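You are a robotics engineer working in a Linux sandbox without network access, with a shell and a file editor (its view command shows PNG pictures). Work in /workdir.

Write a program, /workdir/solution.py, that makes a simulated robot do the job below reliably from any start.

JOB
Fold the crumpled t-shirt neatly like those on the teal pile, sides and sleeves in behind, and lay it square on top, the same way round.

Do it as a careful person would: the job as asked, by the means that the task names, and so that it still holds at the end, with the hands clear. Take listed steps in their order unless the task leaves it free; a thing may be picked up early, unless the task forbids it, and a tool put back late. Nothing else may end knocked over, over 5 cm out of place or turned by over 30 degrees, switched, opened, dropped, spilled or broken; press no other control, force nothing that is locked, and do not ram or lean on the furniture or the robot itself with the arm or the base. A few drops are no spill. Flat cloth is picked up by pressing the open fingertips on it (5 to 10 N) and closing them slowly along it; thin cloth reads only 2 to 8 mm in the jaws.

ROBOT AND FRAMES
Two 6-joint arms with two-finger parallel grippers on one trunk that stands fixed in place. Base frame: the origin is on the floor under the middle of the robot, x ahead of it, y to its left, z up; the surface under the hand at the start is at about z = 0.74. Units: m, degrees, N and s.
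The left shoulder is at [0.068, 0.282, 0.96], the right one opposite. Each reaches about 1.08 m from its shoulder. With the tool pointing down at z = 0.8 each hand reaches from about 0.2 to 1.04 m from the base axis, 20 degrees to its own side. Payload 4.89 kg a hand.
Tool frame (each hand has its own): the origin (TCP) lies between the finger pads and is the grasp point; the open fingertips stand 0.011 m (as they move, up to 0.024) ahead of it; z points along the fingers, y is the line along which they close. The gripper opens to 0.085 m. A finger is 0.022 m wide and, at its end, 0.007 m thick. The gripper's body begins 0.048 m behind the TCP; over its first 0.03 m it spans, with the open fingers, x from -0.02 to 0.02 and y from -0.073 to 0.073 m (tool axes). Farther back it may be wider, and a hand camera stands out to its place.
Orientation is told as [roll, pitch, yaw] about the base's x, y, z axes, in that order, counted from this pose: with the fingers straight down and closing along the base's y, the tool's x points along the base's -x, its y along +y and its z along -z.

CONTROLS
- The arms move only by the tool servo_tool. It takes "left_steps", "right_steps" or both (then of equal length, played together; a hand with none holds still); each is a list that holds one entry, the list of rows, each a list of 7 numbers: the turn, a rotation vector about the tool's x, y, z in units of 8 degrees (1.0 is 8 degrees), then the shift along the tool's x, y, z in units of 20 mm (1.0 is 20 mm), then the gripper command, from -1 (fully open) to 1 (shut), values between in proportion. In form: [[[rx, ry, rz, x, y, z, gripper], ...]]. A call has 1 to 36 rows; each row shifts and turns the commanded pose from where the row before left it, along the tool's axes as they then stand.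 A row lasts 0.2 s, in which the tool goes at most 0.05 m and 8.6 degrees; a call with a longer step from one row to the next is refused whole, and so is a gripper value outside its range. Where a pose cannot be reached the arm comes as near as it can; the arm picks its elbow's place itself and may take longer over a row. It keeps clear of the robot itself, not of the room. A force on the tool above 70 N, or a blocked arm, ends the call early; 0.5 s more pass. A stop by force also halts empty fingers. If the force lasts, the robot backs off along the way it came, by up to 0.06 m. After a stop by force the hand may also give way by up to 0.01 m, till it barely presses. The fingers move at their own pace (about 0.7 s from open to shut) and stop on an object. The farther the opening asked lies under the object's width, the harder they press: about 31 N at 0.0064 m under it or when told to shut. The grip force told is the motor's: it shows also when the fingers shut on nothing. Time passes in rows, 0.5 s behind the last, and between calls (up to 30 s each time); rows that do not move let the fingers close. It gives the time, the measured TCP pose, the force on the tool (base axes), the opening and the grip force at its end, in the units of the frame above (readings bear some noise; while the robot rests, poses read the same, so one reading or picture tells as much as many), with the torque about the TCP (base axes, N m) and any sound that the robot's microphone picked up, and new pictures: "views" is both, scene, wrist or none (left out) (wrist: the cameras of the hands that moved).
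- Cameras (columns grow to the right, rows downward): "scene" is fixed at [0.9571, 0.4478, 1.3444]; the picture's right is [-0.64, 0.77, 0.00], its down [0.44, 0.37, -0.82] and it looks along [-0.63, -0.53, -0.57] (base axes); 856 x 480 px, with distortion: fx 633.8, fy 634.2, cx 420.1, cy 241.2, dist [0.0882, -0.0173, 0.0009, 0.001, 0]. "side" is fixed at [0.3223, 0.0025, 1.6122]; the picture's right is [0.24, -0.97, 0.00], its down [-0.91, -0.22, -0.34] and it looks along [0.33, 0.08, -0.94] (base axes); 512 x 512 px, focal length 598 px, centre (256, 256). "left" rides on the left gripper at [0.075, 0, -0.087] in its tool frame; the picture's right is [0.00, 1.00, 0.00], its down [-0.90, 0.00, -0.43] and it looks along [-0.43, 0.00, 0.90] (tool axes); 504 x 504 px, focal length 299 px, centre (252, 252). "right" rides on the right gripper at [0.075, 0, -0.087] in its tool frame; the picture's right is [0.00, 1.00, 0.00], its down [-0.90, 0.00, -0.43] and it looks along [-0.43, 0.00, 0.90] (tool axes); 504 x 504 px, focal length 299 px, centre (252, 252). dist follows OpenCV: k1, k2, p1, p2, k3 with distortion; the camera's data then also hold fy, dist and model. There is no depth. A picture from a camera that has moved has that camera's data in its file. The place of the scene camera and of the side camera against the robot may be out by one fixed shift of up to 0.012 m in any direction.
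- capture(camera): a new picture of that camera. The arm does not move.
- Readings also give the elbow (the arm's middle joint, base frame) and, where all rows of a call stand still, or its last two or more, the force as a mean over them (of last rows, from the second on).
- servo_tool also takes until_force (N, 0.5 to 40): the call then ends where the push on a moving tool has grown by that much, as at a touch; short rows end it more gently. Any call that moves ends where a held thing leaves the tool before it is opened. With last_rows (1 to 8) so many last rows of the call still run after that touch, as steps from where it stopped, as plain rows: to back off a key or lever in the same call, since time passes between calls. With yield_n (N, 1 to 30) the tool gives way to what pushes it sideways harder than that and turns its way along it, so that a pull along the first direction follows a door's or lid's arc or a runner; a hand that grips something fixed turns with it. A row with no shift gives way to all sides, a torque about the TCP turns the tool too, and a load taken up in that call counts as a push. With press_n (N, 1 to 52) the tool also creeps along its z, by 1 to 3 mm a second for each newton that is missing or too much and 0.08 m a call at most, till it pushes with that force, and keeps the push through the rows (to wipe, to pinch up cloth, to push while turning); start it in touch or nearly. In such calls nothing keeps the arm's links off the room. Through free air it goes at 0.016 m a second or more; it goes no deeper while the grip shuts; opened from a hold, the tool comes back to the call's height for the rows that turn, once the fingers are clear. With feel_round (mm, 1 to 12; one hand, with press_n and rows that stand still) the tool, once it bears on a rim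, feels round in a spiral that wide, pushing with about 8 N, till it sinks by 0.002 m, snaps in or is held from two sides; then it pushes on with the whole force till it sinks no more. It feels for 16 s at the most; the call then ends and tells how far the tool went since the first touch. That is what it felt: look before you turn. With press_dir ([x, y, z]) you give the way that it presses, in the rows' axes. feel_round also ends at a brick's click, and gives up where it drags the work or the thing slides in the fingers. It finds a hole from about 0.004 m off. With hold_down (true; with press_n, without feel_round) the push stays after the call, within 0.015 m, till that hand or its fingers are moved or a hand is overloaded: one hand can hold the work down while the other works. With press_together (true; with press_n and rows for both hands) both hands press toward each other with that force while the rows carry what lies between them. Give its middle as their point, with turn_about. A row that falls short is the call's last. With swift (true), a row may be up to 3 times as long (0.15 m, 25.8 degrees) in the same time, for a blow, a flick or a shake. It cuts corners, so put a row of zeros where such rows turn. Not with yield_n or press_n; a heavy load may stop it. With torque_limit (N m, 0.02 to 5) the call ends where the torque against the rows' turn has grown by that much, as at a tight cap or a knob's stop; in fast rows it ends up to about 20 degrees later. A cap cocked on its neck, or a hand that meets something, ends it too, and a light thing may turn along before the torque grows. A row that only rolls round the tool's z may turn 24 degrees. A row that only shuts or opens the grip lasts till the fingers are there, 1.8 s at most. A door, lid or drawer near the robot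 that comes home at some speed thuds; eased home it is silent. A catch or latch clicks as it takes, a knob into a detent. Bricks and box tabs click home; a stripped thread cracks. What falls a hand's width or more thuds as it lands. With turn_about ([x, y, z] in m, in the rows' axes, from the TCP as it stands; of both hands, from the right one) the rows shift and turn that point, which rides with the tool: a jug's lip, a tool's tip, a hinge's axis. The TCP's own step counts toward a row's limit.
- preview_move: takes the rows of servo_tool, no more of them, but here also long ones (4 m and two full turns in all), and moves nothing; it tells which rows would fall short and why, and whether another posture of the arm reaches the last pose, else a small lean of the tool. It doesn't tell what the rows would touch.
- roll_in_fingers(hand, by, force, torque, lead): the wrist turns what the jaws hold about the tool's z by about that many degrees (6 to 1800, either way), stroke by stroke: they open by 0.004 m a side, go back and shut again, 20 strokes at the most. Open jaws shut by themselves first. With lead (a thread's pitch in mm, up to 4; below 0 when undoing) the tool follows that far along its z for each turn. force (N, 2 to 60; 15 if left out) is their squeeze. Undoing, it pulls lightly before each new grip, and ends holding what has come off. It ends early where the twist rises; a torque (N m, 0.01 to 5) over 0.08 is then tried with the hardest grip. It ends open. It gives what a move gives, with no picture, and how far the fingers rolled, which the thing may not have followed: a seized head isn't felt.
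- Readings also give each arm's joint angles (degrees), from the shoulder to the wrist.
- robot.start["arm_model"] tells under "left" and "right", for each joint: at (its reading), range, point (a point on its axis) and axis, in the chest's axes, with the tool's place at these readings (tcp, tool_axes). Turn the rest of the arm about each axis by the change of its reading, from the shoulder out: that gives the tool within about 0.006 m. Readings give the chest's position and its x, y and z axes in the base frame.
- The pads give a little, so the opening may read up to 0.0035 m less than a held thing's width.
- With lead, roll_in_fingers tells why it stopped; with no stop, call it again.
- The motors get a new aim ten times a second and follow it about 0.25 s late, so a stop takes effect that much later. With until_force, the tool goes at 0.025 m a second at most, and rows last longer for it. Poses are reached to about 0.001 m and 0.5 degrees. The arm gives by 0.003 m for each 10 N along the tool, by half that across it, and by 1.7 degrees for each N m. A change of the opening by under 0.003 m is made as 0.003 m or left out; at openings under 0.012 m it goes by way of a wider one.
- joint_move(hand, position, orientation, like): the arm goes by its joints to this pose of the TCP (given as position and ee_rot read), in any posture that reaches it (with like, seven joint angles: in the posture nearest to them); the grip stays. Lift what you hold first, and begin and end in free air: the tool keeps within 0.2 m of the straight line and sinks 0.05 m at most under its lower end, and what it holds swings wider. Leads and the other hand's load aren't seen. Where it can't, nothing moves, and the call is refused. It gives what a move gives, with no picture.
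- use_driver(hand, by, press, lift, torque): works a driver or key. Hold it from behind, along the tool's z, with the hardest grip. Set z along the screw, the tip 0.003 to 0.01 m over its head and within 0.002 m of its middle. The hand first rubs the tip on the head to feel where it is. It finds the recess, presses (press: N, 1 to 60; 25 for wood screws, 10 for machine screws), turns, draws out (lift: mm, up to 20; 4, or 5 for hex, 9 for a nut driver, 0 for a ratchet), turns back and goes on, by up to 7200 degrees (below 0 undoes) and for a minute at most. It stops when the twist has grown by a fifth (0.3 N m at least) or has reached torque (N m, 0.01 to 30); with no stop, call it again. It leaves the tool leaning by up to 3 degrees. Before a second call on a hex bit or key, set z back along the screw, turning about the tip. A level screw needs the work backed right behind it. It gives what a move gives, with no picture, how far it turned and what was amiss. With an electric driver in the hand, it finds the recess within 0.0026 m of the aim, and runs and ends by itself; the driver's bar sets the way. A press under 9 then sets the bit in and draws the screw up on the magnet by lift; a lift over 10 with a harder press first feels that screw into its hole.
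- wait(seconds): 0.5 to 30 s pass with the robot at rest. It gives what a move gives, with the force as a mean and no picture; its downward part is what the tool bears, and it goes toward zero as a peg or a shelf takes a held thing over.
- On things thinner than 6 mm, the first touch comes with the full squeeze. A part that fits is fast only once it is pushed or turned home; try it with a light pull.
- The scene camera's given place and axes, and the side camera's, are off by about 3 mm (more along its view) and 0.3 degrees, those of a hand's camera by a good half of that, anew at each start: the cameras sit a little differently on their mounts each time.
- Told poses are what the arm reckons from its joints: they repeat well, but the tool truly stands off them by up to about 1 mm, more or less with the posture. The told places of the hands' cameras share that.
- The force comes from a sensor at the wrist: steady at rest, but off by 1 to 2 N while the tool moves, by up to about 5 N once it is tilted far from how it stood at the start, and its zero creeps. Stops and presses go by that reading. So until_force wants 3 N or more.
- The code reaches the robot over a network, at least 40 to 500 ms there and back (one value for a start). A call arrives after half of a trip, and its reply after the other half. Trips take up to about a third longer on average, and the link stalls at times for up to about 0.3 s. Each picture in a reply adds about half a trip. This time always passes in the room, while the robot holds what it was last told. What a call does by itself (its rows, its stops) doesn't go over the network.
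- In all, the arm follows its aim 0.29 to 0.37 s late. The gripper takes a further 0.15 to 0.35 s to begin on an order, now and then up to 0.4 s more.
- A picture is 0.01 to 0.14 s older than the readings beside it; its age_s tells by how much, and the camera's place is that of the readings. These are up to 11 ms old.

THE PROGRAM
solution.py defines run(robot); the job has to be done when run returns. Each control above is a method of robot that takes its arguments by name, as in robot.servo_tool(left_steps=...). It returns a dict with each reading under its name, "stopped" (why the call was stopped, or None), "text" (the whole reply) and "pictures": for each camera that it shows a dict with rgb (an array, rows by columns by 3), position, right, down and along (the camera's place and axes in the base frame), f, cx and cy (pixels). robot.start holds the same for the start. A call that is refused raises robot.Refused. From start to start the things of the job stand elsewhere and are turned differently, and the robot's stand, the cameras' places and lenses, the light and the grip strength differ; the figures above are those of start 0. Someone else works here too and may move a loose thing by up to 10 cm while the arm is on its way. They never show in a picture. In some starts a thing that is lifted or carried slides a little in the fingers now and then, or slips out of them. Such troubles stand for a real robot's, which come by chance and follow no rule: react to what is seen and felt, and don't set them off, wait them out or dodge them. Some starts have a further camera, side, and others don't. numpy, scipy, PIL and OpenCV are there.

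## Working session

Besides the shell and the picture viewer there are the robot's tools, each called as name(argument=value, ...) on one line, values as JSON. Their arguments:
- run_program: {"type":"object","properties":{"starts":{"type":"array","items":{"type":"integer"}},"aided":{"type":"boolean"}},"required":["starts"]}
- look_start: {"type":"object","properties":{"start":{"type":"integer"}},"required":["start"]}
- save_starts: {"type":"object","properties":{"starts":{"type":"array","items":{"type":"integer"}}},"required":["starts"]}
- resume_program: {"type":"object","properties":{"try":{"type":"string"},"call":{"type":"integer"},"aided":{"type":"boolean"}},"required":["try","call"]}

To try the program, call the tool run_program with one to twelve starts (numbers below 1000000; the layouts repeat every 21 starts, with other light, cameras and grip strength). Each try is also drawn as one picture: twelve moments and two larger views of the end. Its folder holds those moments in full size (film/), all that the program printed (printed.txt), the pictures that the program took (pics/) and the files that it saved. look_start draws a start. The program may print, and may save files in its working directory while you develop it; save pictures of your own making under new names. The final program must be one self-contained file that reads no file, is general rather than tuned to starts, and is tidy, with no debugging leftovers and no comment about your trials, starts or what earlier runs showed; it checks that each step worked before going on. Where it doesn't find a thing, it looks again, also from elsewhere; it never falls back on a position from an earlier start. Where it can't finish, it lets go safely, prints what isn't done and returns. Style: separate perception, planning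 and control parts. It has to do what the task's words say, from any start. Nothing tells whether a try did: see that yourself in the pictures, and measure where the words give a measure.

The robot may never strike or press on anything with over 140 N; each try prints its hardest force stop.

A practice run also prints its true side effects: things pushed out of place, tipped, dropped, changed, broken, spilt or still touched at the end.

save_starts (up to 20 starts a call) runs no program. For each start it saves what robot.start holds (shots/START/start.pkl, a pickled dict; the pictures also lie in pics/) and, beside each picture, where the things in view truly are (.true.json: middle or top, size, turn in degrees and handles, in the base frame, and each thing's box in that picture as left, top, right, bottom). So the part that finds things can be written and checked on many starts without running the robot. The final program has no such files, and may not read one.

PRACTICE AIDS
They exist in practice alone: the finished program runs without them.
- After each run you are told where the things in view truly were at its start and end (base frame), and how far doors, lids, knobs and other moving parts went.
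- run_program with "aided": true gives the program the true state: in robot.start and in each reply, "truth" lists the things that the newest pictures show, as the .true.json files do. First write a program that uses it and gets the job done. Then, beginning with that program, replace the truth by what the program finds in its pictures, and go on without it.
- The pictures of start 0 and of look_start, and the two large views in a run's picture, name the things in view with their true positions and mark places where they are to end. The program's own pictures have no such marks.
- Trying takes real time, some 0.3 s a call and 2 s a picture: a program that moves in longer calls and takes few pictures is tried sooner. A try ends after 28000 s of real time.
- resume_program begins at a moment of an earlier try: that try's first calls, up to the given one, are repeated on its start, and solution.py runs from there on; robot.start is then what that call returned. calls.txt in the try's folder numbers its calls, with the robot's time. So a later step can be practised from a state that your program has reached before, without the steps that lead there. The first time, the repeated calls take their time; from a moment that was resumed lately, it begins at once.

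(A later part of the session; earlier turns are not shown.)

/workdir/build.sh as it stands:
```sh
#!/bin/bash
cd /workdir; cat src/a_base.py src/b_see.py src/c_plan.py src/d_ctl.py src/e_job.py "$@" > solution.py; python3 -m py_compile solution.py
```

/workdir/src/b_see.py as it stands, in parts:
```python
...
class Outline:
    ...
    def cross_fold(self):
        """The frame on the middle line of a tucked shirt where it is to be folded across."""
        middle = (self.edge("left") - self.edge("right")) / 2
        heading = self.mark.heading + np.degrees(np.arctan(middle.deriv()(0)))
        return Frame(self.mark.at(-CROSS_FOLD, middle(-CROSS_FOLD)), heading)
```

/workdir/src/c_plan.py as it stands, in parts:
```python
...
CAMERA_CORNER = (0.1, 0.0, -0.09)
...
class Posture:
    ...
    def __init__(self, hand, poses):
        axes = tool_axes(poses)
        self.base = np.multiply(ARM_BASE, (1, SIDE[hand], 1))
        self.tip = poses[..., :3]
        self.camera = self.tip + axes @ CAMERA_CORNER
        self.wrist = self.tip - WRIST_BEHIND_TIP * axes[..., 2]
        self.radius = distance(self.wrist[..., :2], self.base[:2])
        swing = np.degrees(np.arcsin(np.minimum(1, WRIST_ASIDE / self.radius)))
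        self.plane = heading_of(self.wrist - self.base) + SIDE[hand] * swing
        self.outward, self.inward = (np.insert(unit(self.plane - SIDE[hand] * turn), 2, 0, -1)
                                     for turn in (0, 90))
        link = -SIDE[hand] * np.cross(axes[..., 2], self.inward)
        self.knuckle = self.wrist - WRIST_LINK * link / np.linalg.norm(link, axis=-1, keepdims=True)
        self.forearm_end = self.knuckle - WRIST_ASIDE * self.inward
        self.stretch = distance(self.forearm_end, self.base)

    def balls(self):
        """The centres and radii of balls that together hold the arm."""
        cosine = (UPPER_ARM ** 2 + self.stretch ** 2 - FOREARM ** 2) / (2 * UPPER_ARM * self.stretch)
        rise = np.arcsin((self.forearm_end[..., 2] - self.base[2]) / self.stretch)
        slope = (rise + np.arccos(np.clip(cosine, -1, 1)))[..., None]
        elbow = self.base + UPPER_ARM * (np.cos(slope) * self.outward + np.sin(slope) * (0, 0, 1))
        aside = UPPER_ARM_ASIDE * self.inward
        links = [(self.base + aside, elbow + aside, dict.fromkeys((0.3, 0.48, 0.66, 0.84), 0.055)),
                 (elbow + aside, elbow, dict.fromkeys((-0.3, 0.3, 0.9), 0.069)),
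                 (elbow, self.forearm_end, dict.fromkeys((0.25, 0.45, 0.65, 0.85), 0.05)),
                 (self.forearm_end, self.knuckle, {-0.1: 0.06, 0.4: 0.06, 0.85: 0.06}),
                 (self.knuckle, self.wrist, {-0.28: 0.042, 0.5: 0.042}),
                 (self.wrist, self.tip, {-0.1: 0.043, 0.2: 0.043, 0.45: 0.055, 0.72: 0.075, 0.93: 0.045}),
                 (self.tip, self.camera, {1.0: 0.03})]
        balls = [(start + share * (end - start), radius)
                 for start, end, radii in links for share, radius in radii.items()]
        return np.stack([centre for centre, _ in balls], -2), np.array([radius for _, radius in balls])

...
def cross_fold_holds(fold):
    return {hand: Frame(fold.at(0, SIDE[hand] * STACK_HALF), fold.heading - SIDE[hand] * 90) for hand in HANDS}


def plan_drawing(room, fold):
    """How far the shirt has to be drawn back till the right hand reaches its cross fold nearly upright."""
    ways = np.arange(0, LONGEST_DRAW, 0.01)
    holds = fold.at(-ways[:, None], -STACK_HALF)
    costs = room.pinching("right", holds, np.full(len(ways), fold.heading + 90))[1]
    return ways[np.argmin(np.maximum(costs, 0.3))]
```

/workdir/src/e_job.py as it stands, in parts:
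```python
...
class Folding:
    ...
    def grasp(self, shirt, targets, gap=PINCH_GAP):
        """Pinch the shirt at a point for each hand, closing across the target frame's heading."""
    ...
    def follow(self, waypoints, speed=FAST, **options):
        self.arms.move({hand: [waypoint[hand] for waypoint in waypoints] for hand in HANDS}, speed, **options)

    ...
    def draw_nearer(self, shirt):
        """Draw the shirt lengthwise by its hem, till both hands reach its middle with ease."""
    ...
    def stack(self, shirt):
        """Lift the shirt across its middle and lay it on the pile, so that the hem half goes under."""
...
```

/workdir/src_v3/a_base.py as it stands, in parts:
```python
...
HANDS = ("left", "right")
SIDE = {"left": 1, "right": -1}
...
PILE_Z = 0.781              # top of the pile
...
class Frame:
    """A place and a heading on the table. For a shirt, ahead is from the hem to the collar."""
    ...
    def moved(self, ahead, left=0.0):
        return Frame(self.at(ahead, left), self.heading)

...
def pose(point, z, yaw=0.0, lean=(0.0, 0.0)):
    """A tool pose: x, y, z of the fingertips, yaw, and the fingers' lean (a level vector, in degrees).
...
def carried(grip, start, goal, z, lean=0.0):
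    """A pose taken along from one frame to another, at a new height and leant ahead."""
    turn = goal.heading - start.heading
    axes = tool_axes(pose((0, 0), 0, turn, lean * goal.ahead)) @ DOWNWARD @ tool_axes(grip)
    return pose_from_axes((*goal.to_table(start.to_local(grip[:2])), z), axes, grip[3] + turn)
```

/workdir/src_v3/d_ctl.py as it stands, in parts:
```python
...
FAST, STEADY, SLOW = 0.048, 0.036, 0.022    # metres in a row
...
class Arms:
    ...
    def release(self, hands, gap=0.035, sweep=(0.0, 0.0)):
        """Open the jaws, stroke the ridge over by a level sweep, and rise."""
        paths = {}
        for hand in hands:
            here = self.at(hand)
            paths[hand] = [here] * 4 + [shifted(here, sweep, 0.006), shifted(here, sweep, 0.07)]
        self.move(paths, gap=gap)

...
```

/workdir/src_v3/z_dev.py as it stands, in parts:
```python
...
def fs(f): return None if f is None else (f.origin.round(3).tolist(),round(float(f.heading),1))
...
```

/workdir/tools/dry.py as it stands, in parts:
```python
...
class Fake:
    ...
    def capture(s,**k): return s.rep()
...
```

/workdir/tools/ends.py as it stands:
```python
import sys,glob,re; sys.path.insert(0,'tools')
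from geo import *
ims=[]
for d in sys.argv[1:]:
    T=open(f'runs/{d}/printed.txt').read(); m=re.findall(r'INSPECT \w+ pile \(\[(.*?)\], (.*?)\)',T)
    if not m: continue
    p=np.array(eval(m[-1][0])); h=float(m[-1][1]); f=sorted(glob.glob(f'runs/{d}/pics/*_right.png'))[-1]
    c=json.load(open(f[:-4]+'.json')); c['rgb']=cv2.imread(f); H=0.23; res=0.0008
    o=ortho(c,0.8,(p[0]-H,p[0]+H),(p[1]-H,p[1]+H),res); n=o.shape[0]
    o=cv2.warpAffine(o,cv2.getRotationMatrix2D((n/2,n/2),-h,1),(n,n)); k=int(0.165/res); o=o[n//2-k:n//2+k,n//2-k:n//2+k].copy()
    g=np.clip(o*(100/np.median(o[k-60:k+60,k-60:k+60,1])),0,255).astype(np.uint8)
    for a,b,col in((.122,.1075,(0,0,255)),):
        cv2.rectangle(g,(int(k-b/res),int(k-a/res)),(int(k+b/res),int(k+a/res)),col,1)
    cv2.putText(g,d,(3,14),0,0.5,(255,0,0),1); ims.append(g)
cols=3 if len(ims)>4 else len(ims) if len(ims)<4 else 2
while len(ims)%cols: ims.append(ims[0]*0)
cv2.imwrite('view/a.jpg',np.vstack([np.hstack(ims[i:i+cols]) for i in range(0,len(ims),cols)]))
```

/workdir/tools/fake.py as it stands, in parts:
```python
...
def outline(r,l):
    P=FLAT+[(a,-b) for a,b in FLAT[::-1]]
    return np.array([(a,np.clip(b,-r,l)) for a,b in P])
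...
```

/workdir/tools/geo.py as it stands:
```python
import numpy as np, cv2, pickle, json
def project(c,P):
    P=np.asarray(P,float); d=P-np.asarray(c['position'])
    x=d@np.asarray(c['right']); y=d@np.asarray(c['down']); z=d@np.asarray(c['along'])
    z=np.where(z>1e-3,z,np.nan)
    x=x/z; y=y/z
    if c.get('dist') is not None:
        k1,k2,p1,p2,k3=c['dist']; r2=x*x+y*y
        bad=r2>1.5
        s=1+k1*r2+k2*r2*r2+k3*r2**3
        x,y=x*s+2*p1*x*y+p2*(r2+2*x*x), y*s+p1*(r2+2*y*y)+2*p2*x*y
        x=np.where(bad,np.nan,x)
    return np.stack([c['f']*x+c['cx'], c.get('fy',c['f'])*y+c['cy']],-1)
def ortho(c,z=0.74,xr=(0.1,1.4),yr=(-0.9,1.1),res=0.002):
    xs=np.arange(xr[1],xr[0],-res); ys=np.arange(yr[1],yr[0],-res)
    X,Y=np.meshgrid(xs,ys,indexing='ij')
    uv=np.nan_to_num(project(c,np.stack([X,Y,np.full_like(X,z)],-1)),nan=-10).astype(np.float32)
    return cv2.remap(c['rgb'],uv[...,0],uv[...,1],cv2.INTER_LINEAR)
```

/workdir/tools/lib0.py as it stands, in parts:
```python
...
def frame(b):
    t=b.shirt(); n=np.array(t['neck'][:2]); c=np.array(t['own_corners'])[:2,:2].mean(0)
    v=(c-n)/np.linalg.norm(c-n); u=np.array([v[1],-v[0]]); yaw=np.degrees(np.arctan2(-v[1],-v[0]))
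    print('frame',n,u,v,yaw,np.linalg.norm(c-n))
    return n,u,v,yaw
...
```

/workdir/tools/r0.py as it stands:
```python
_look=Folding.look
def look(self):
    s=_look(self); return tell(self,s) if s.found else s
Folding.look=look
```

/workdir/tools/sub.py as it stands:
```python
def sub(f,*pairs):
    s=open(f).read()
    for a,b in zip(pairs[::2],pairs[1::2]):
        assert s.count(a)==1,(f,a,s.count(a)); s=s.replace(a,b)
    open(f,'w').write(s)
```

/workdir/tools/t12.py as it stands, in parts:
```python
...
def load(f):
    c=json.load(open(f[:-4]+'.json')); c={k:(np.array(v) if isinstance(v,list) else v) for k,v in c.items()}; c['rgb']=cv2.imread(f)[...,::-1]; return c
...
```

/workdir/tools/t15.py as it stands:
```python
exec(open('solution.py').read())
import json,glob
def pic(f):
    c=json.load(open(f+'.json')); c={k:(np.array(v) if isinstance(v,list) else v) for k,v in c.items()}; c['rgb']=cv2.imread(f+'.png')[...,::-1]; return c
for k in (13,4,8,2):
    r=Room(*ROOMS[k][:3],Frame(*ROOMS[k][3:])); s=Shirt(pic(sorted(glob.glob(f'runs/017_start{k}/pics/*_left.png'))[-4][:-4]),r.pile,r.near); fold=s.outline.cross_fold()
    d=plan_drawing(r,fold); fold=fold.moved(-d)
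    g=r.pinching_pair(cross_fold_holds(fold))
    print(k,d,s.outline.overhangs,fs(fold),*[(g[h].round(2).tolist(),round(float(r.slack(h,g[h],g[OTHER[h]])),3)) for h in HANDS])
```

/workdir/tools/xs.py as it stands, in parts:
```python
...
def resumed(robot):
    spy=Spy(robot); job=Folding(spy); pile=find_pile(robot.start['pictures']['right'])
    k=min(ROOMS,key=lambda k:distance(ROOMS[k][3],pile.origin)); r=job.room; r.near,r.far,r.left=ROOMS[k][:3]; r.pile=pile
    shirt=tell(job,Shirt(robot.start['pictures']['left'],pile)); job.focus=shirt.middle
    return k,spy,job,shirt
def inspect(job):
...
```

resume_program(try="017_start13", call=40)

```text
start 13: the program ran to its end; ended at 222 s after 30 calls; force stops 0; side effects: none; picture: runs/022_start13/film.png
truly, at the start (base frame, m): teal t-shirt middle [0.738, 0.331, 0.766], its own corners (two of the hem, then the upper outer ends) [[0.697, 0.288, 0.746], [0.703, 0.341, 0.742], [0.761, 0.304, 0.741], [0.678, 0.464, 0.747]], the middle of its top edge [0.76, 0.382, 0.742], 20% lying open; folded teal t-shirt middle [0.653, 0.011, 0.771], turned -104.0 degrees; folded teal t-shirt middle [0.663, 0.009, 0.75], turned -107.0 degrees
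truly, at the end (base frame, m): teal t-shirt middle [0.616, 0.021, 0.794], its own corners (two of the hem, then the upper outer ends) [[0.725, 0.059, 0.787], [0.685, -0.085, 0.79], [0.64, -0.011, 0.787], [0.657, 0.003, 0.786]], the middle of its top edge [0.745, -0.009, 0.783], 31% lying open; folded teal t-shirt middle [0.653, 0.011, 0.771], turned -104.0 degrees; folded teal t-shirt middle [0.663, 0.009, 0.75], turned -107.0 degrees
 [0, -24, 130] F1 g6.0 
[20]  t=207.8 real=227 l [0.791, 0.042, 1.064] [0, -16, -104] F2 g7.6 | r [0.755, -0.091, 1.064] [0, -24, 76] F1 g6.0 
[22]  t=210.6 real=244 l [0.679, 0.071, 0.998] [7, -16, -106] F2 g7.6 | r [0.645, -0.063, 0.997] [-7, -24, 78] F2 g6.0 
[24]  t=212.9 real=259 l [0.6, 0.091, 0.908] [14, -16, -108] F2 g7.2 | r [0.566, -0.043, 0.907] [-14, -23, 82] F1 g6.0 
[26]  t=214.7 real=275 l [0.569, 0.098, 0.822] [21, -15, -110] F2 g7.2 | r [0.536, -0.034, 0.821] [-22, -22, 84] F3 g6.0 
[28] release t=217.6 real=297 l [0.54, 0.106, 0.891] [21, -15, -110] F2 g22.4 | r [0.507, -0.028, 0.89] [-22, -22, 84] F1 g22.0 
[29] inspect t=221.6 real=304 l [0.48, 0.36, 1.126] [0, 0, 0] F1 g85.2 | r [0.67, 0.006, 1.174] [0, 4, 0] F0 g85.2 
INSPECT True pile ([0.658, 0.006], -14.5) print ([-0.008, -0.002], np.float64(-0.5)) extent [-0.144 -0.129] [0.103 0.122]
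WIDTHS [(0.103, -0.101, 0.204), (0.106, -0.112, 0.218), (0.116, -0.123, 0.24), (0.118, -0.127, 0.245), (0.091, -0.088, 0.179)]
............................................................................................................................................................................................................................................................................................................................................................................................................................................................................................................................................................................................................................................................................................................................................................................................................................................................................................................................................................................................................................................................................................................................................................................................................................................................................................................................................................................................................................................................................................................................................................
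```

```bash
cd /workdir; grep -hv '^\.\.\.' runs/022_start13/printed.txt | cut -c1-210 | tail -18; python3 tools/ends.py 022_start13; python3 - <<'E'
import cv2,glob,numpy as np
F=sorted(glob.glob('/workdir/runs/022_start13/pics/*_scene.png')); print(F)
top=np.hstack([cv2.imread(f)[60:440,270:590] for f in F[:5]])
bot=np.hstack([cv2.imread(f)[60:440,0:320] for f in F[5:10]])
cv2.imwrite('/workdir/view/c.jpg',np.vstack([top,bot]))
E
```

```text
  OUTLINE collar 0.116 length 0.370 spread True | left print 0.094 hem 0.093 min 0.092 out 0.003 tucked True | right print 0.114 hem 0.096 min 0.097 out 0.001 tucked True
DRAW 0.0 ([0.664, 0.313], 22.7)
[7] grasp t=181.2 real=69 l [0.638, 0.374, 0.87] [0, -16, -67] F1 g60.0 | r [0.69, 0.249, 0.87] [0, -24, 113] F0 g60.4 
[8] grasp/pinch t=182.8 real=72 l [0.638, 0.375, 0.77] [0, -16, -67] F1 g60.0 | r [0.692, 0.248, 0.77] [0, -24, 113] F1 g60.4 
[9] grasp/pinch/press t=191.9 real=135 l [0.639, 0.375, 0.77] [0, -16, -67] F6 g8.4 | r [0.692, 0.249, 0.77] [0, -24, 113] F6 g7.2 
[10]  t=196.5 real=163 l [0.558, 0.202, 1.134] [0, -16, -50] F2 g7.6 | r [0.644, 0.097, 1.131] [0, -24, 130] F1 g6.4 
[12]  t=198.4 real=174 l [0.554, 0.204, 1.135] [0, -16, -50] F1 g7.6 | r [0.648, 0.093, 1.134] [0, -24, 130] F1 g6.4 
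[14]  t=200.2 real=185 l [0.55, 0.21, 1.133] [0, -28, -50] F2 g7.6 | r [0.652, 0.088, 1.132] [0, -36, 130] F1 g6.0 
[16]  t=202.1 real=195 l [0.56, 0.199, 1.135] [0, -16, -50] F1 g7.6 | r [0.646, 0.097, 1.131] [1, -36, 130] F1 g6.0 
[18]  t=203.9 real=204 l [0.557, 0.201, 1.135] [0, -16, -50] F1 g7.6 | r [0.646, 0.095, 1.134] [0, -24, 130] F1 g6.0 
[20]  t=207.8 real=227 l [0.791, 0.042, 1.064] [0, -16, -104] F2 g7.6 | r [0.755, -0.091, 1.064] [0, -24, 76] F1 g6.0 
[22]  t=210.6 real=244 l [0.679, 0.071, 0.998] [7, -16, -106] F2 g7.6 | r [0.645, -0.063, 0.997] [-7, -24, 78] F2 g6.0 
[24]  t=212.9 real=259 l [0.6, 0.091, 0.908] [14, -16, -108] F2 g7.2 | r [0.566, -0.043, 0.907] [-14, -23, 82] F1 g6.0 
[26]  t=214.7 real=275 l [0.569, 0.098, 0.822] [21, -15, -110] F2 g7.2 | r [0.536, -0.034, 0.821] [-22, -22, 84] F3 g6.0 
[28] release t=217.6 real=297 l [0.54, 0.106, 0.891] [21, -15, -110] F2 g22.4 | r [0.507, -0.028, 0.89] [-22, -22, 84] F1 g22.0 
[29] inspect t=221.6 real=304 l [0.48, 0.36, 1.126] [0, 0, 0] F1 g85.2 | r [0.67, 0.006, 1.174] [0, 4, 0] F0 g85.2 
INSPECT True pile ([0.658, 0.006], -14.5) print ([-0.008, -0.002], np.float64(-0.5)) extent [-0.144 -0.129] [0.103 0.122]
WIDTHS [(0.103, -0.101, 0.204), (0.106, -0.112, 0.218), (0.116, -0.123, 0.24), (0.118, -0.127, 0.245), (0.091, -0.088, 0.179)]
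['/workdir/runs/022_start13/pics/073_scene.png', '/workdir/runs/022_start13/pics/075_scene.png', '/workdir/runs/022_start13/pics/077_scene.png', '/workdir/runs/022_start13/pics/079_scene.png', '/workdir/runs/022_start13/pics/081_scene.png', '/workdir/runs/022_start13/pics/083_scene.png', '/workdir/runs/022_start13/pics/085_scene.png', '/workdir/runs/022_start13/pics/087_scene.png', '/workdir/runs/022_start13/pics/089_scene.png', '/workdir/runs/022_start13/pics/092_scene.png']
```

View /workdir/view/c.jpg

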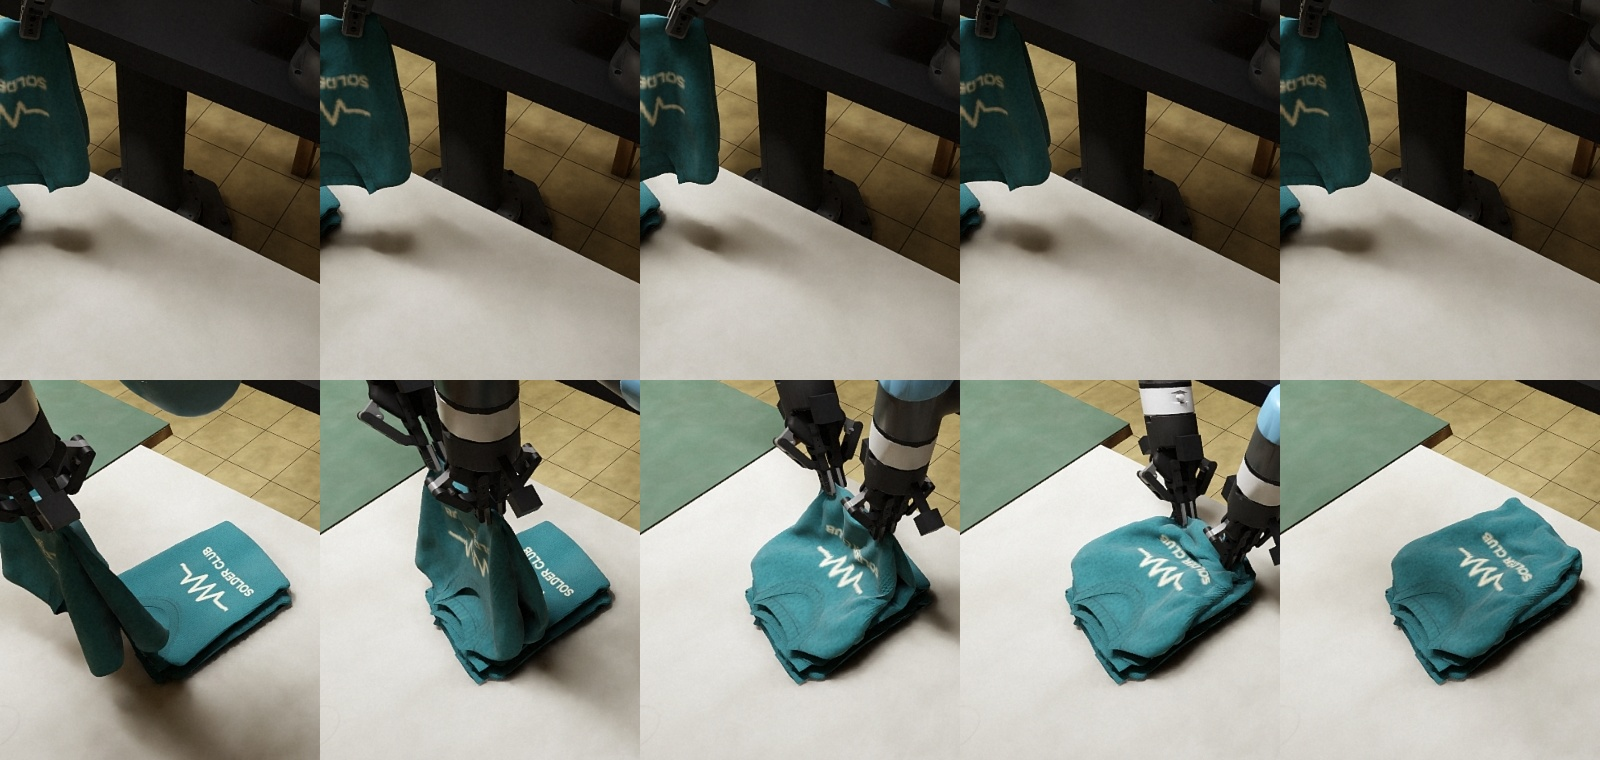

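View /workdir/view/a.jpg

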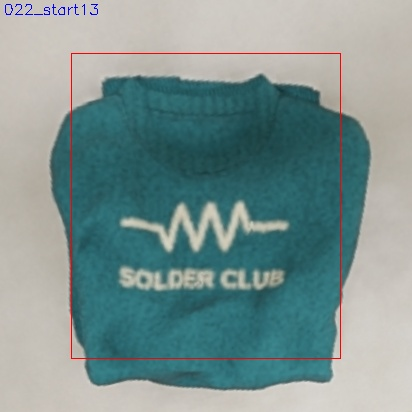

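```bash
cd /workdir; cat > tools/hang.py <<'E'
import sys,cv2,json,glob,numpy as np
# hang.py run first count : rectified front views of the hanging shirt
F=sorted(glob.glob(f'runs/{sys.argv[1]}/pics/*_scene.png'))[int(sys.argv[2]):][:int(sys.argv[3])]; ims=[]
h=np.radians(40); A=np.array([np.cos(h),np.sin(h),0]); L=np.array([-A[1],A[0],0]); O=np.array([.6,.15,.781+.33]); res=0.001
for f in F:
    c=json.load(open(f[:-4]+'.json')); im=cv2.imread(f)
    d,l=np.meshgrid(np.arange(-.04,.28,res),np.arange(-.16,.16,res),indexing='ij')
    P=O+l[...,None]*L+d[...,None]*(np.array([0,0,-1.])+0.15*A)+0.005*A-np.array(c['position'])
    Q=np.stack([P@c[k] for k in('right','down','along')],-1).reshape(-1,3)
    K=np.array([[c['f'],0,c['cx']],[0,c.get('fy',c['f']),c['cy']],[0,0,1]])
    uv=cv2.projectPoints(Q,np.zeros(3),np.zeros(3),K,np.array(c.get('dist',[0]*5),float))[0].reshape(*d.shape,2).astype(np.float32)
    o=cv2.remap(im,uv[...,0],uv[...,1],cv2.INTER_LINEAR); o=np.uint8(255*(o/255.)**0.6)
    for x in(-.1,.1): cv2.line(o,(int((x+.16)/res),0),(int((x+.16)/res),400),(0,0,255),1)
    ims.append(o)
cv2.imwrite('view/b.jpg',np.hstack(ims))
E
python3 tools/hang.py 022_start13 0 5
```

```text
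(no output)
```

View /workdir/view/b.jpg

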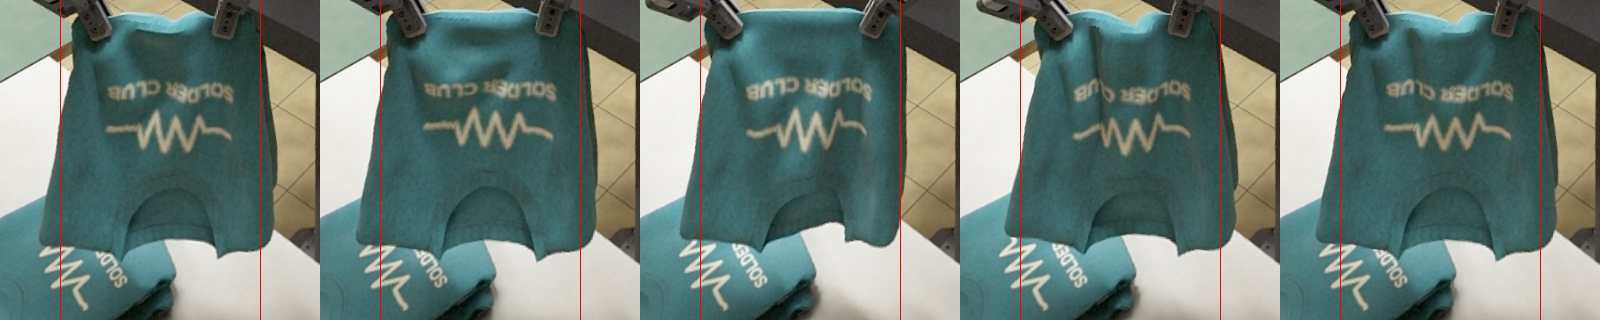

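```bash
cd /workdir; python3 - <<'E'
import sys; sys.path.insert(0,'tools')
from sub import sub
sub('src/c_plan.py','''        self.camera = self.tip + axes @ CAMERA_CORNER
''','''        self.camera = self.tip + axes @ CAMERA_CORNER
        self.knuckles = [self.tip + axes @ (0, side * 0.042, -0.075) for side in (-1, 1)]
''','''{-0.1: 0.043, 0.2: 0.043, 0.45: 0.055, 0.72: 0.075, 0.93: 0.045}),
''','''dict.fromkeys((-0.1, 0.15, 0.35, 0.55, 0.93), 0.044)),
                 (*self.knuckles, {0.0: 0.038, 1.0: 0.038}),
''','self.knuckles = [','self.linkage = [','(*self.knuckles','(*self.linkage')
E
grep -n "linkage\|knuckles" src/c_plan.py
cat > tools/x1.py <<'E'
STACK_HALF=0.055
def run(robot):
    k,spy,job,shirt=resumed(robot); self=job
    d=plan_drawing(job.room,shirt.outline.cross_fold()); print('DRAW',d)
    if d>0:
        job.draw_nearer(shirt); shirt=job.look()
    GAP,LEAN,WIDE=0.055,20,0.004
    fold=shirt.outline.cross_fold(); print('DRAW',plan_drawing(job.room,fold),fs(fold))
    grips=self.grasp(shirt,cross_fold_holds(fold),gap=GAP)
    def over(frame,ahead,z,lean=0,wide=WIDE,roll=0):
        return {hand:carried(grips[hand],fold,frame.moved(ahead),PILE_Z+z,lean)+pose(SIDE[hand]*wide*frame.left,0,0,-SIDE[hand]*roll*frame.left) for hand in HANDS}
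    show=Frame((0.6,0.15),40)
    self.follow([over(fold,0.005,-0.01),over(fold,0.16,0.15),over(fold,0.17,0.24)]+[over(show,0,0.33)]*5,STEADY); spy.capture(camera='scene')
    pile=self.room.pile
    self.follow([over(pile,0.13,0.26)]*4,STEADY)
    self.follow([over(pile,*s) for s in [(0.13,0.25,0),(0.126,0.215,0.2*LEAN),(-0.07,0.035,0.9*LEAN),(-0.1,0.018,LEAN)]],SLOW); spy.capture(camera='scene')
    self.arms.release(HANDS,0.022,-0.03*pile.ahead)
    inspect(job); print('.'*1500)
E
sed -i 's/np.argmin(np.maximum(costs, 0.3))/np.argmin(np.maximum(costs, 0.1))/' src/c_plan.py
./build.sh src/z_dev.py tools/r0.py tools/xs.py tools/x1.py; python3 tools/t15.py
```

```text
30:        self.linkage = [self.tip + axes @ (0, side * 0.042, -0.075) for side in (-1, 1)]
55:                 (*self.linkage, {0.0: 0.038, 1.0: 0.038}),
13 0.05 False ([0.666, 0.315], 22.1) ([0.65, 0.37, 0.74, -67.94, 0.0, -0.0], 0.02) ([0.69, 0.26, 0.74, 112.06, -3.0, 7.41], 0.012)
4 0.12 False ([0.696, 0.276], 21.0) ([0.68, 0.33, 0.74, -68.98, 0.0, -0.0], 0.02) ([0.72, 0.22, 0.74, 111.02, -2.87, 7.47], 0.019)
8 0.1 False ([0.763, 0.196], 21.5) ([0.74, 0.25, 0.74, -68.48, 0.0, -0.0], 0.02) ([0.78, 0.15, 0.74, 111.52, -2.94, 7.44], 0.016)
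2 0.0 False ([0.66, 0.057], 26.8) ([0.64, 0.11, 0.74, -63.21, 0.0, -0.0], 0.017) ([0.69, 0.01, 0.74, 116.79, -0.0, 0.0], 0.017)
```

resume_program(try="017_start13", call=40)

```text
start 13: the program ran to its end; ended at 209 s after 18 calls; force stops 0; side effects: none; picture: runs/023_start13/film.png
truly, at the start (base frame, m): teal t-shirt middle [0.738, 0.331, 0.766], its own corners (two of the hem, then the upper outer ends) [[0.697, 0.288, 0.746], [0.703, 0.341, 0.742], [0.761, 0.304, 0.741], [0.678, 0.464, 0.747]], the middle of its top edge [0.76, 0.382, 0.742], 20% lying open; folded teal t-shirt middle [0.653, 0.011, 0.771], turned -104.0 degrees; folded teal t-shirt middle [0.663, 0.009, 0.75], turned -107.0 degrees
truly, at the end (base frame, m): teal t-shirt middle [0.652, 0.008, 0.794], its own corners (two of the hem, then the upper outer ends) [[0.771, 0.037, 0.787], [0.734, -0.11, 0.785], [0.705, -0.032, 0.787], [0.694, -0.035, 0.795]], the middle of its top edge [0.77, -0.007, 0.782], 31% lying open; folded teal t-shirt middle [0.653, 0.011, 0.771], turned -104.0 degrees; folded teal t-shirt middle [0.663, 0.009, 0.75], turned -107.0 degrees
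] [0, -8, 112] F1 g54.8 
[10] grasp/pinch/press t=187.8 real=104 l [0.634, 0.361, 0.769] [0, 0, -67] F7 g6.0 | r [0.678, 0.257, 0.769] [0, -8, 112] F7 g6.8 
[11]  t=194.1 real=143 l [0.562, 0.195, 1.132] [0, 0, -50] F1 g5.6 | r [0.642, 0.102, 1.133] [0, -8, 130] F0 g5.6 
[13]  t=197.4 real=164 l [0.799, 0.031, 1.066] [0, 0, -104] F1 g5.6 | r [0.768, -0.087, 1.065] [0, -8, 76] F0 g5.2 
[14]  t=201.8 real=198 l [0.568, 0.091, 0.823] [20, 0, -104] F2 g5.6 | r [0.537, -0.026, 0.823] [-20, -8, 78] F1 g5.2 
[16] release t=204.5 real=216 l [0.538, 0.098, 0.893] [20, 0, -104] F1 g21.6 | r [0.507, -0.018, 0.893] [-20, -8, 78] F1 g22.4 
[17] inspect t=208.4 real=220 l [0.48, 0.361, 1.124] [0, 0, 0] F1 g85.2 | r [0.67, 0.005, 1.174] [0, 3, 0] F1 g85.2 
INSPECT True pile ([0.658, 0.006], -14.5) print ([0.014, 0.002], np.float64(-0.5)) extent [-0.117 -0.127] [0.12  0.116]
WIDTHS [(0.097, -0.099, 0.195), (0.101, -0.11, 0.212), (0.108, -0.121, 0.229), (0.115, -0.126, 0.241), (0.115, -0.127, 0.242)]
.........................................................................................................................................................................................................................................................................................................................................................................................................................................................................................................................................................................................................................................................................................................................................................................................................................................................................................................................................................................................................................................................................................................................................................................................................................................................................................................................................................................................................................................................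...................................................................................................
```

resume_program(try="017_start4", call=40)

```text
start 4: the program ran to its end; ended at 218 s after 17 calls; force stops 0; side effects: none; picture: runs/024_start4/film.png
truly, at the start (base frame, m): teal t-shirt middle [0.853, 0.307, 0.767], its own corners (two of the hem, then the upper outer ends) [[0.796, 0.289, 0.746], [0.826, 0.333, 0.742], [0.859, 0.273, 0.741], [0.865, 0.453, 0.747]], the middle of its top edge [0.896, 0.341, 0.742], 20% lying open
truly, at the end (base frame, m): teal t-shirt middle [0.812, 0.044, 0.796], its own corners (two of the hem, then the upper outer ends) [[0.889, 0.138, 0.787], [0.923, 0.045, 0.785], [0.85, 0.06, 0.796], [0.869, 0.041, 0.815]], the middle of its top edge [0.914, 0.099, 0.783], 29% lying open; folded teal t-shirt middle [0.816, 0.042, 0.771], turned -63.0 degrees; folded teal t-shirt middle [0.823, 0.05, 0.75], turned -66.0 degrees
.218, 0.769] [0, 0, 112] F1 g54.9 
[9] grasp/pinch/press t=195.9 real=111 l [0.662, 0.32, 0.771] [0, 0, -69] F5 g6.8 | r [0.702, 0.218, 0.769] [0, 0, 112] F6 g7.1 
[10]  t=201.9 real=149 l [0.564, 0.195, 1.134] [0, 0, -50] F1 g6.8 | r [0.638, 0.106, 1.133] [0, 0, 130] F1 g5.9 
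[12]  t=206.1 real=174 l [0.903, 0.158, 1.065] [9, -8, -64] F2 g6.8 | r [0.948, 0.043, 1.061] [-36, 0, 117] F2 g4.7 
[13]  t=210.5 real=204 l [0.695, 0.048, 0.822] [20, 0, -63] F1 g6.8 | r [0.748, -0.057, 0.823] [-20, 0, 117] F1 g4.7 
[15] release t=213.2 real=222 l [0.668, 0.034, 0.892] [20, 0, -63] F2 g21.7 | r [0.721, -0.07, 0.892] [-20, 0, 117] F1 g21.7 
[16] inspect t=217.7 real=226 l [0.48, 0.359, 1.125] [0, 0, 0] F0 g85.3 | r [0.705, 0.044, 1.175] [0, -9, 0] F0 g85.3 
INSPECT True pile ([0.818, 0.044], 26.5) print ([0.013, 0.0], np.float64(0.5)) extent [-0.121 -0.105] [0.119 0.111]
WIDTHS [(0.103, -0.092, 0.195), (0.106, -0.094, 0.2), (0.11, -0.096, 0.207), (0.111, -0.104, 0.215), (0.109, -0.105, 0.214)]
............................................................................................................................................................................................................................................................................................................................................................................................................................................................................................................................................................................................................................................................................................................................................................................................................................................................................................................................................................................................................................................................................................................................................................................................................................................................................................................................................................................................................................................................................................................................................................
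```

```bash
cd /workdir; cat > tools/sum.sh <<'E'
#!/bin/bash
# sum.sh runs... : pinch gaps, result numbers, pictures (a: ends, b: hang)
for r in "$@"; do echo == $r; grep -E 'OUTLINE|INSPECT|WIDTHS|Error|Failed|REACH' runs/$r/printed.txt | tail -3 | sed 's/np.float64//' | cut -c1-200; grep -E '^\[' runs/$r/printed.txt | grep -oE 'g[0-9]\.[0-9] \|.* g[0-9]\.[0-9] ' | sed -E 's/\|.* g/ g/' | tr '\n' ';'; echo; done
python3 tools/ends.py "$@"
i=0; for r in "$@"; do python3 tools/hang.py $r ${H:-0} 1; cp view/b.jpg /tmp/h$i.jpg; i=$((i+1)); done
python3 - $i <<'P'
import cv2,sys,numpy as np
a=cv2.imread('view/a.jpg'); b=np.hstack([cv2.imread(f'/tmp/h{i}.jpg') for i in range(int(sys.argv[1]))]); W=max(a.shape[1],b.shape[1])
cv2.imwrite('view/a.jpg',np.vstack([np.pad(x,((0,0),(0,W-x.shape[1]),(0,0))) for x in(a,b)]))
P
E
chmod +x tools/sum.sh; tools/sum.sh 023_start13 024_start4
```

```text
== 023_start13
  OUTLINE collar 0.114 length 0.370 spread True | left print 0.094 hem 0.093 min 0.092 out 0.003 tucked True | right print 0.112 hem 0.095 min 0.097 out 0.001 tucked True
INSPECT True pile ([0.658, 0.006], -14.5) print ([0.014, 0.002], (-0.5)) extent [-0.117 -0.127] [0.12  0.116]
WIDTHS [(0.097, -0.099, 0.195), (0.101, -0.11, 0.212), (0.108, -0.121, 0.229), (0.115, -0.126, 0.241), (0.115, -0.127, 0.242)]
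g6.0  g6.8 ;g5.6  g5.6 ;g5.6  g5.2 ;g5.6  g5.2 ;
== 024_start4
  OUTLINE collar 0.114 length 0.300 spread True | left print 0.096 hem 0.095 min 0.093 out 0.005 tucked True | right print 0.110 hem 0.091 min 0.095 out 0.001 tucked True
INSPECT True pile ([0.818, 0.044], 26.5) print ([0.013, 0.0], (0.5)) extent [-0.121 -0.105] [0.119 0.111]
WIDTHS [(0.103, -0.092, 0.195), (0.106, -0.094, 0.2), (0.11, -0.096, 0.207), (0.111, -0.104, 0.215), (0.109, -0.105, 0.214)]
g6.8  g7.1 ;g6.8  g5.9 ;g6.8  g4.7 ;g6.8  g4.7 ;
```

View /workdir/view/a.jpg

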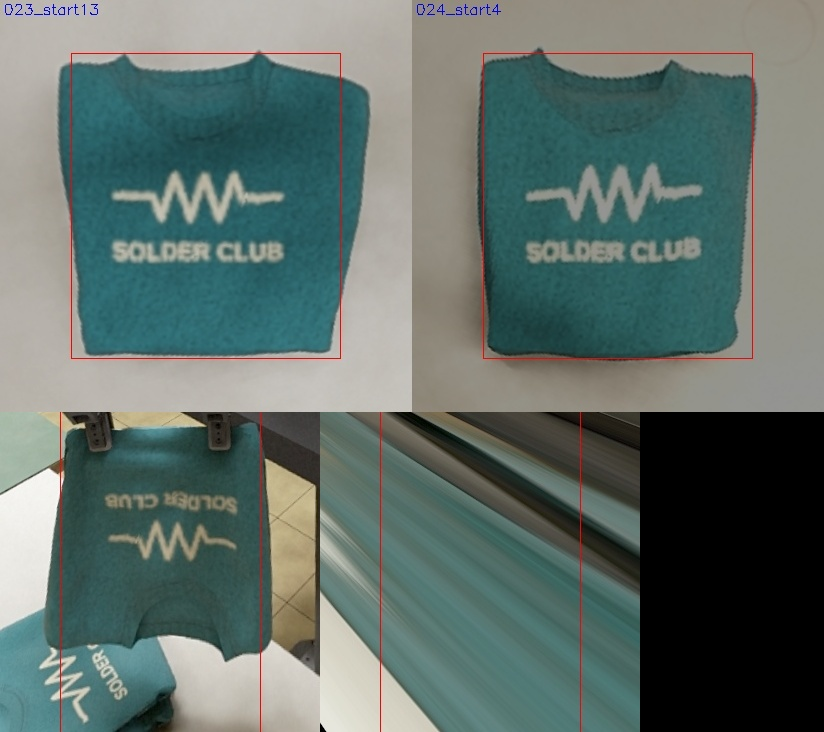

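```bash
cd /workdir; python3 - <<'E'
import sys; sys.path.insert(0,'tools')
from sub import sub
sub('tools/x1.py','STACK_HALF=0.055','STACK_HALF=0.06','GAP,LEAN,WIDE=0.055,20,0.004','GAP,LEAN,WIDE=0.08,40,0.003','(-0.07,0.035,0.9*LEAN),(-0.1,0.018,LEAN)','(-0.06,0.04,0.9*LEAN),(-0.09,0.02,LEAN)','[(0.13,0.25,0),(0.126,0.215,0.2*LEAN)','[(0.13,0.24,0),(0.126,0.205,0.2*LEAN)')
E
./build.sh src/z_dev.py tools/r0.py tools/xs.py tools/x1.py
```

```text
(no output)
```

resume_program(try="017_start13", call=40)

```text
start 13: the program ran to its end; ended at 214 s after 18 calls; force stops 0; side effects: none; picture: runs/025_start13/film.png
truly, at the start (base frame, m): teal t-shirt middle [0.738, 0.331, 0.766], its own corners (two of the hem, then the upper outer ends) [[0.697, 0.288, 0.746], [0.703, 0.341, 0.742], [0.761, 0.304, 0.741], [0.678, 0.464, 0.747]], the middle of its top edge [0.76, 0.382, 0.742], 20% lying open; folded teal t-shirt middle [0.653, 0.011, 0.771], turned -104.0 degrees; folded teal t-shirt middle [0.663, 0.009, 0.75], turned -107.0 degrees
truly, at the end (base frame, m): teal t-shirt middle [0.654, 0.009, 0.794], its own corners (two of the hem, then the upper outer ends) [[0.771, 0.025, 0.786], [0.745, -0.081, 0.791], [0.709, -0.03, 0.8], [0.696, -0.037, 0.802]], the middle of its top edge [0.766, -0.013, 0.783], 30% lying open; folded teal t-shirt middle [0.653, 0.011, 0.771], turned -104.0 degrees; folded teal t-shirt middle [0.663, 0.009, 0.75], turned -107.0 degrees
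0.769] [0, -8, 113] F1 g80.4 
[10] grasp/pinch/press t=193.6 real=135 l [0.634, 0.365, 0.769] [1, 0, -67] F6 g7.6 | r [0.681, 0.252, 0.769] [0, -8, 112] F7 g7.6 
[11]  t=199.8 real=177 l [0.562, 0.197, 1.134] [0, 0, -50] F1 g7.2 | r [0.644, 0.099, 1.133] [0, -8, 130] F1 g7.2 
[13]  t=203.1 real=199 l [0.8, 0.035, 1.067] [0, 0, -104] F1 g7.2 | r [0.767, -0.09, 1.065] [0, -8, 76] F1 g7.2 
[14]  t=207.2 real=237 l [0.571, 0.095, 0.821] [40, 0, -104] F1 g6.8 | r [0.538, -0.032, 0.819] [-40, -6, 81] F1 g6.8 
[16] release t=210.1 real=257 l [0.542, 0.103, 0.89] [40, 0, -104] F1 g22.0 | r [0.51, -0.025, 0.89] [-40, -6, 81] F1 g22.0 
[17] inspect t=214.0 real=262 l [0.48, 0.361, 1.125] [0, 0, 0] F1 g85.2 | r [0.669, 0.006, 1.175] [0, 3, 0] F0 g85.2 
INSPECT True pile ([0.658, 0.006], -14.5) print ([0.014, 0.002], np.float64(-2.5)) extent [-0.117 -0.118] [0.122 0.111]
WIDTHS [(0.102, -0.095, 0.197), (0.101, -0.104, 0.205), (0.106, -0.114, 0.22), (0.111, -0.118, 0.229), (0.109, -0.116, 0.225)]
.........................................................................................................................................................................................................................................................................................................................................................................................................................................................................................................................................................................................................................................................................................................................................................................................................................................................................................................................................................................................................................................................................................................................................................................................................................................................................................................................................................................................................................................................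...................................................................................................
```

```bash
cd /workdir; tools/sum.sh 025_start13
```

```text
== 025_start13
  OUTLINE collar 0.114 length 0.370 spread True | left print 0.094 hem 0.093 min 0.092 out 0.003 tucked True | right print 0.113 hem 0.096 min 0.098 out 0.001 tucked True
INSPECT True pile ([0.658, 0.006], -14.5) print ([0.014, 0.002], (-2.5)) extent [-0.117 -0.118] [0.122 0.111]
WIDTHS [(0.102, -0.095, 0.197), (0.101, -0.104, 0.205), (0.106, -0.114, 0.22), (0.111, -0.118, 0.229), (0.109, -0.116, 0.225)]
g7.6  g7.6 ;g7.2  g7.2 ;g7.2  g7.2 ;g6.8  g6.8 ;
```

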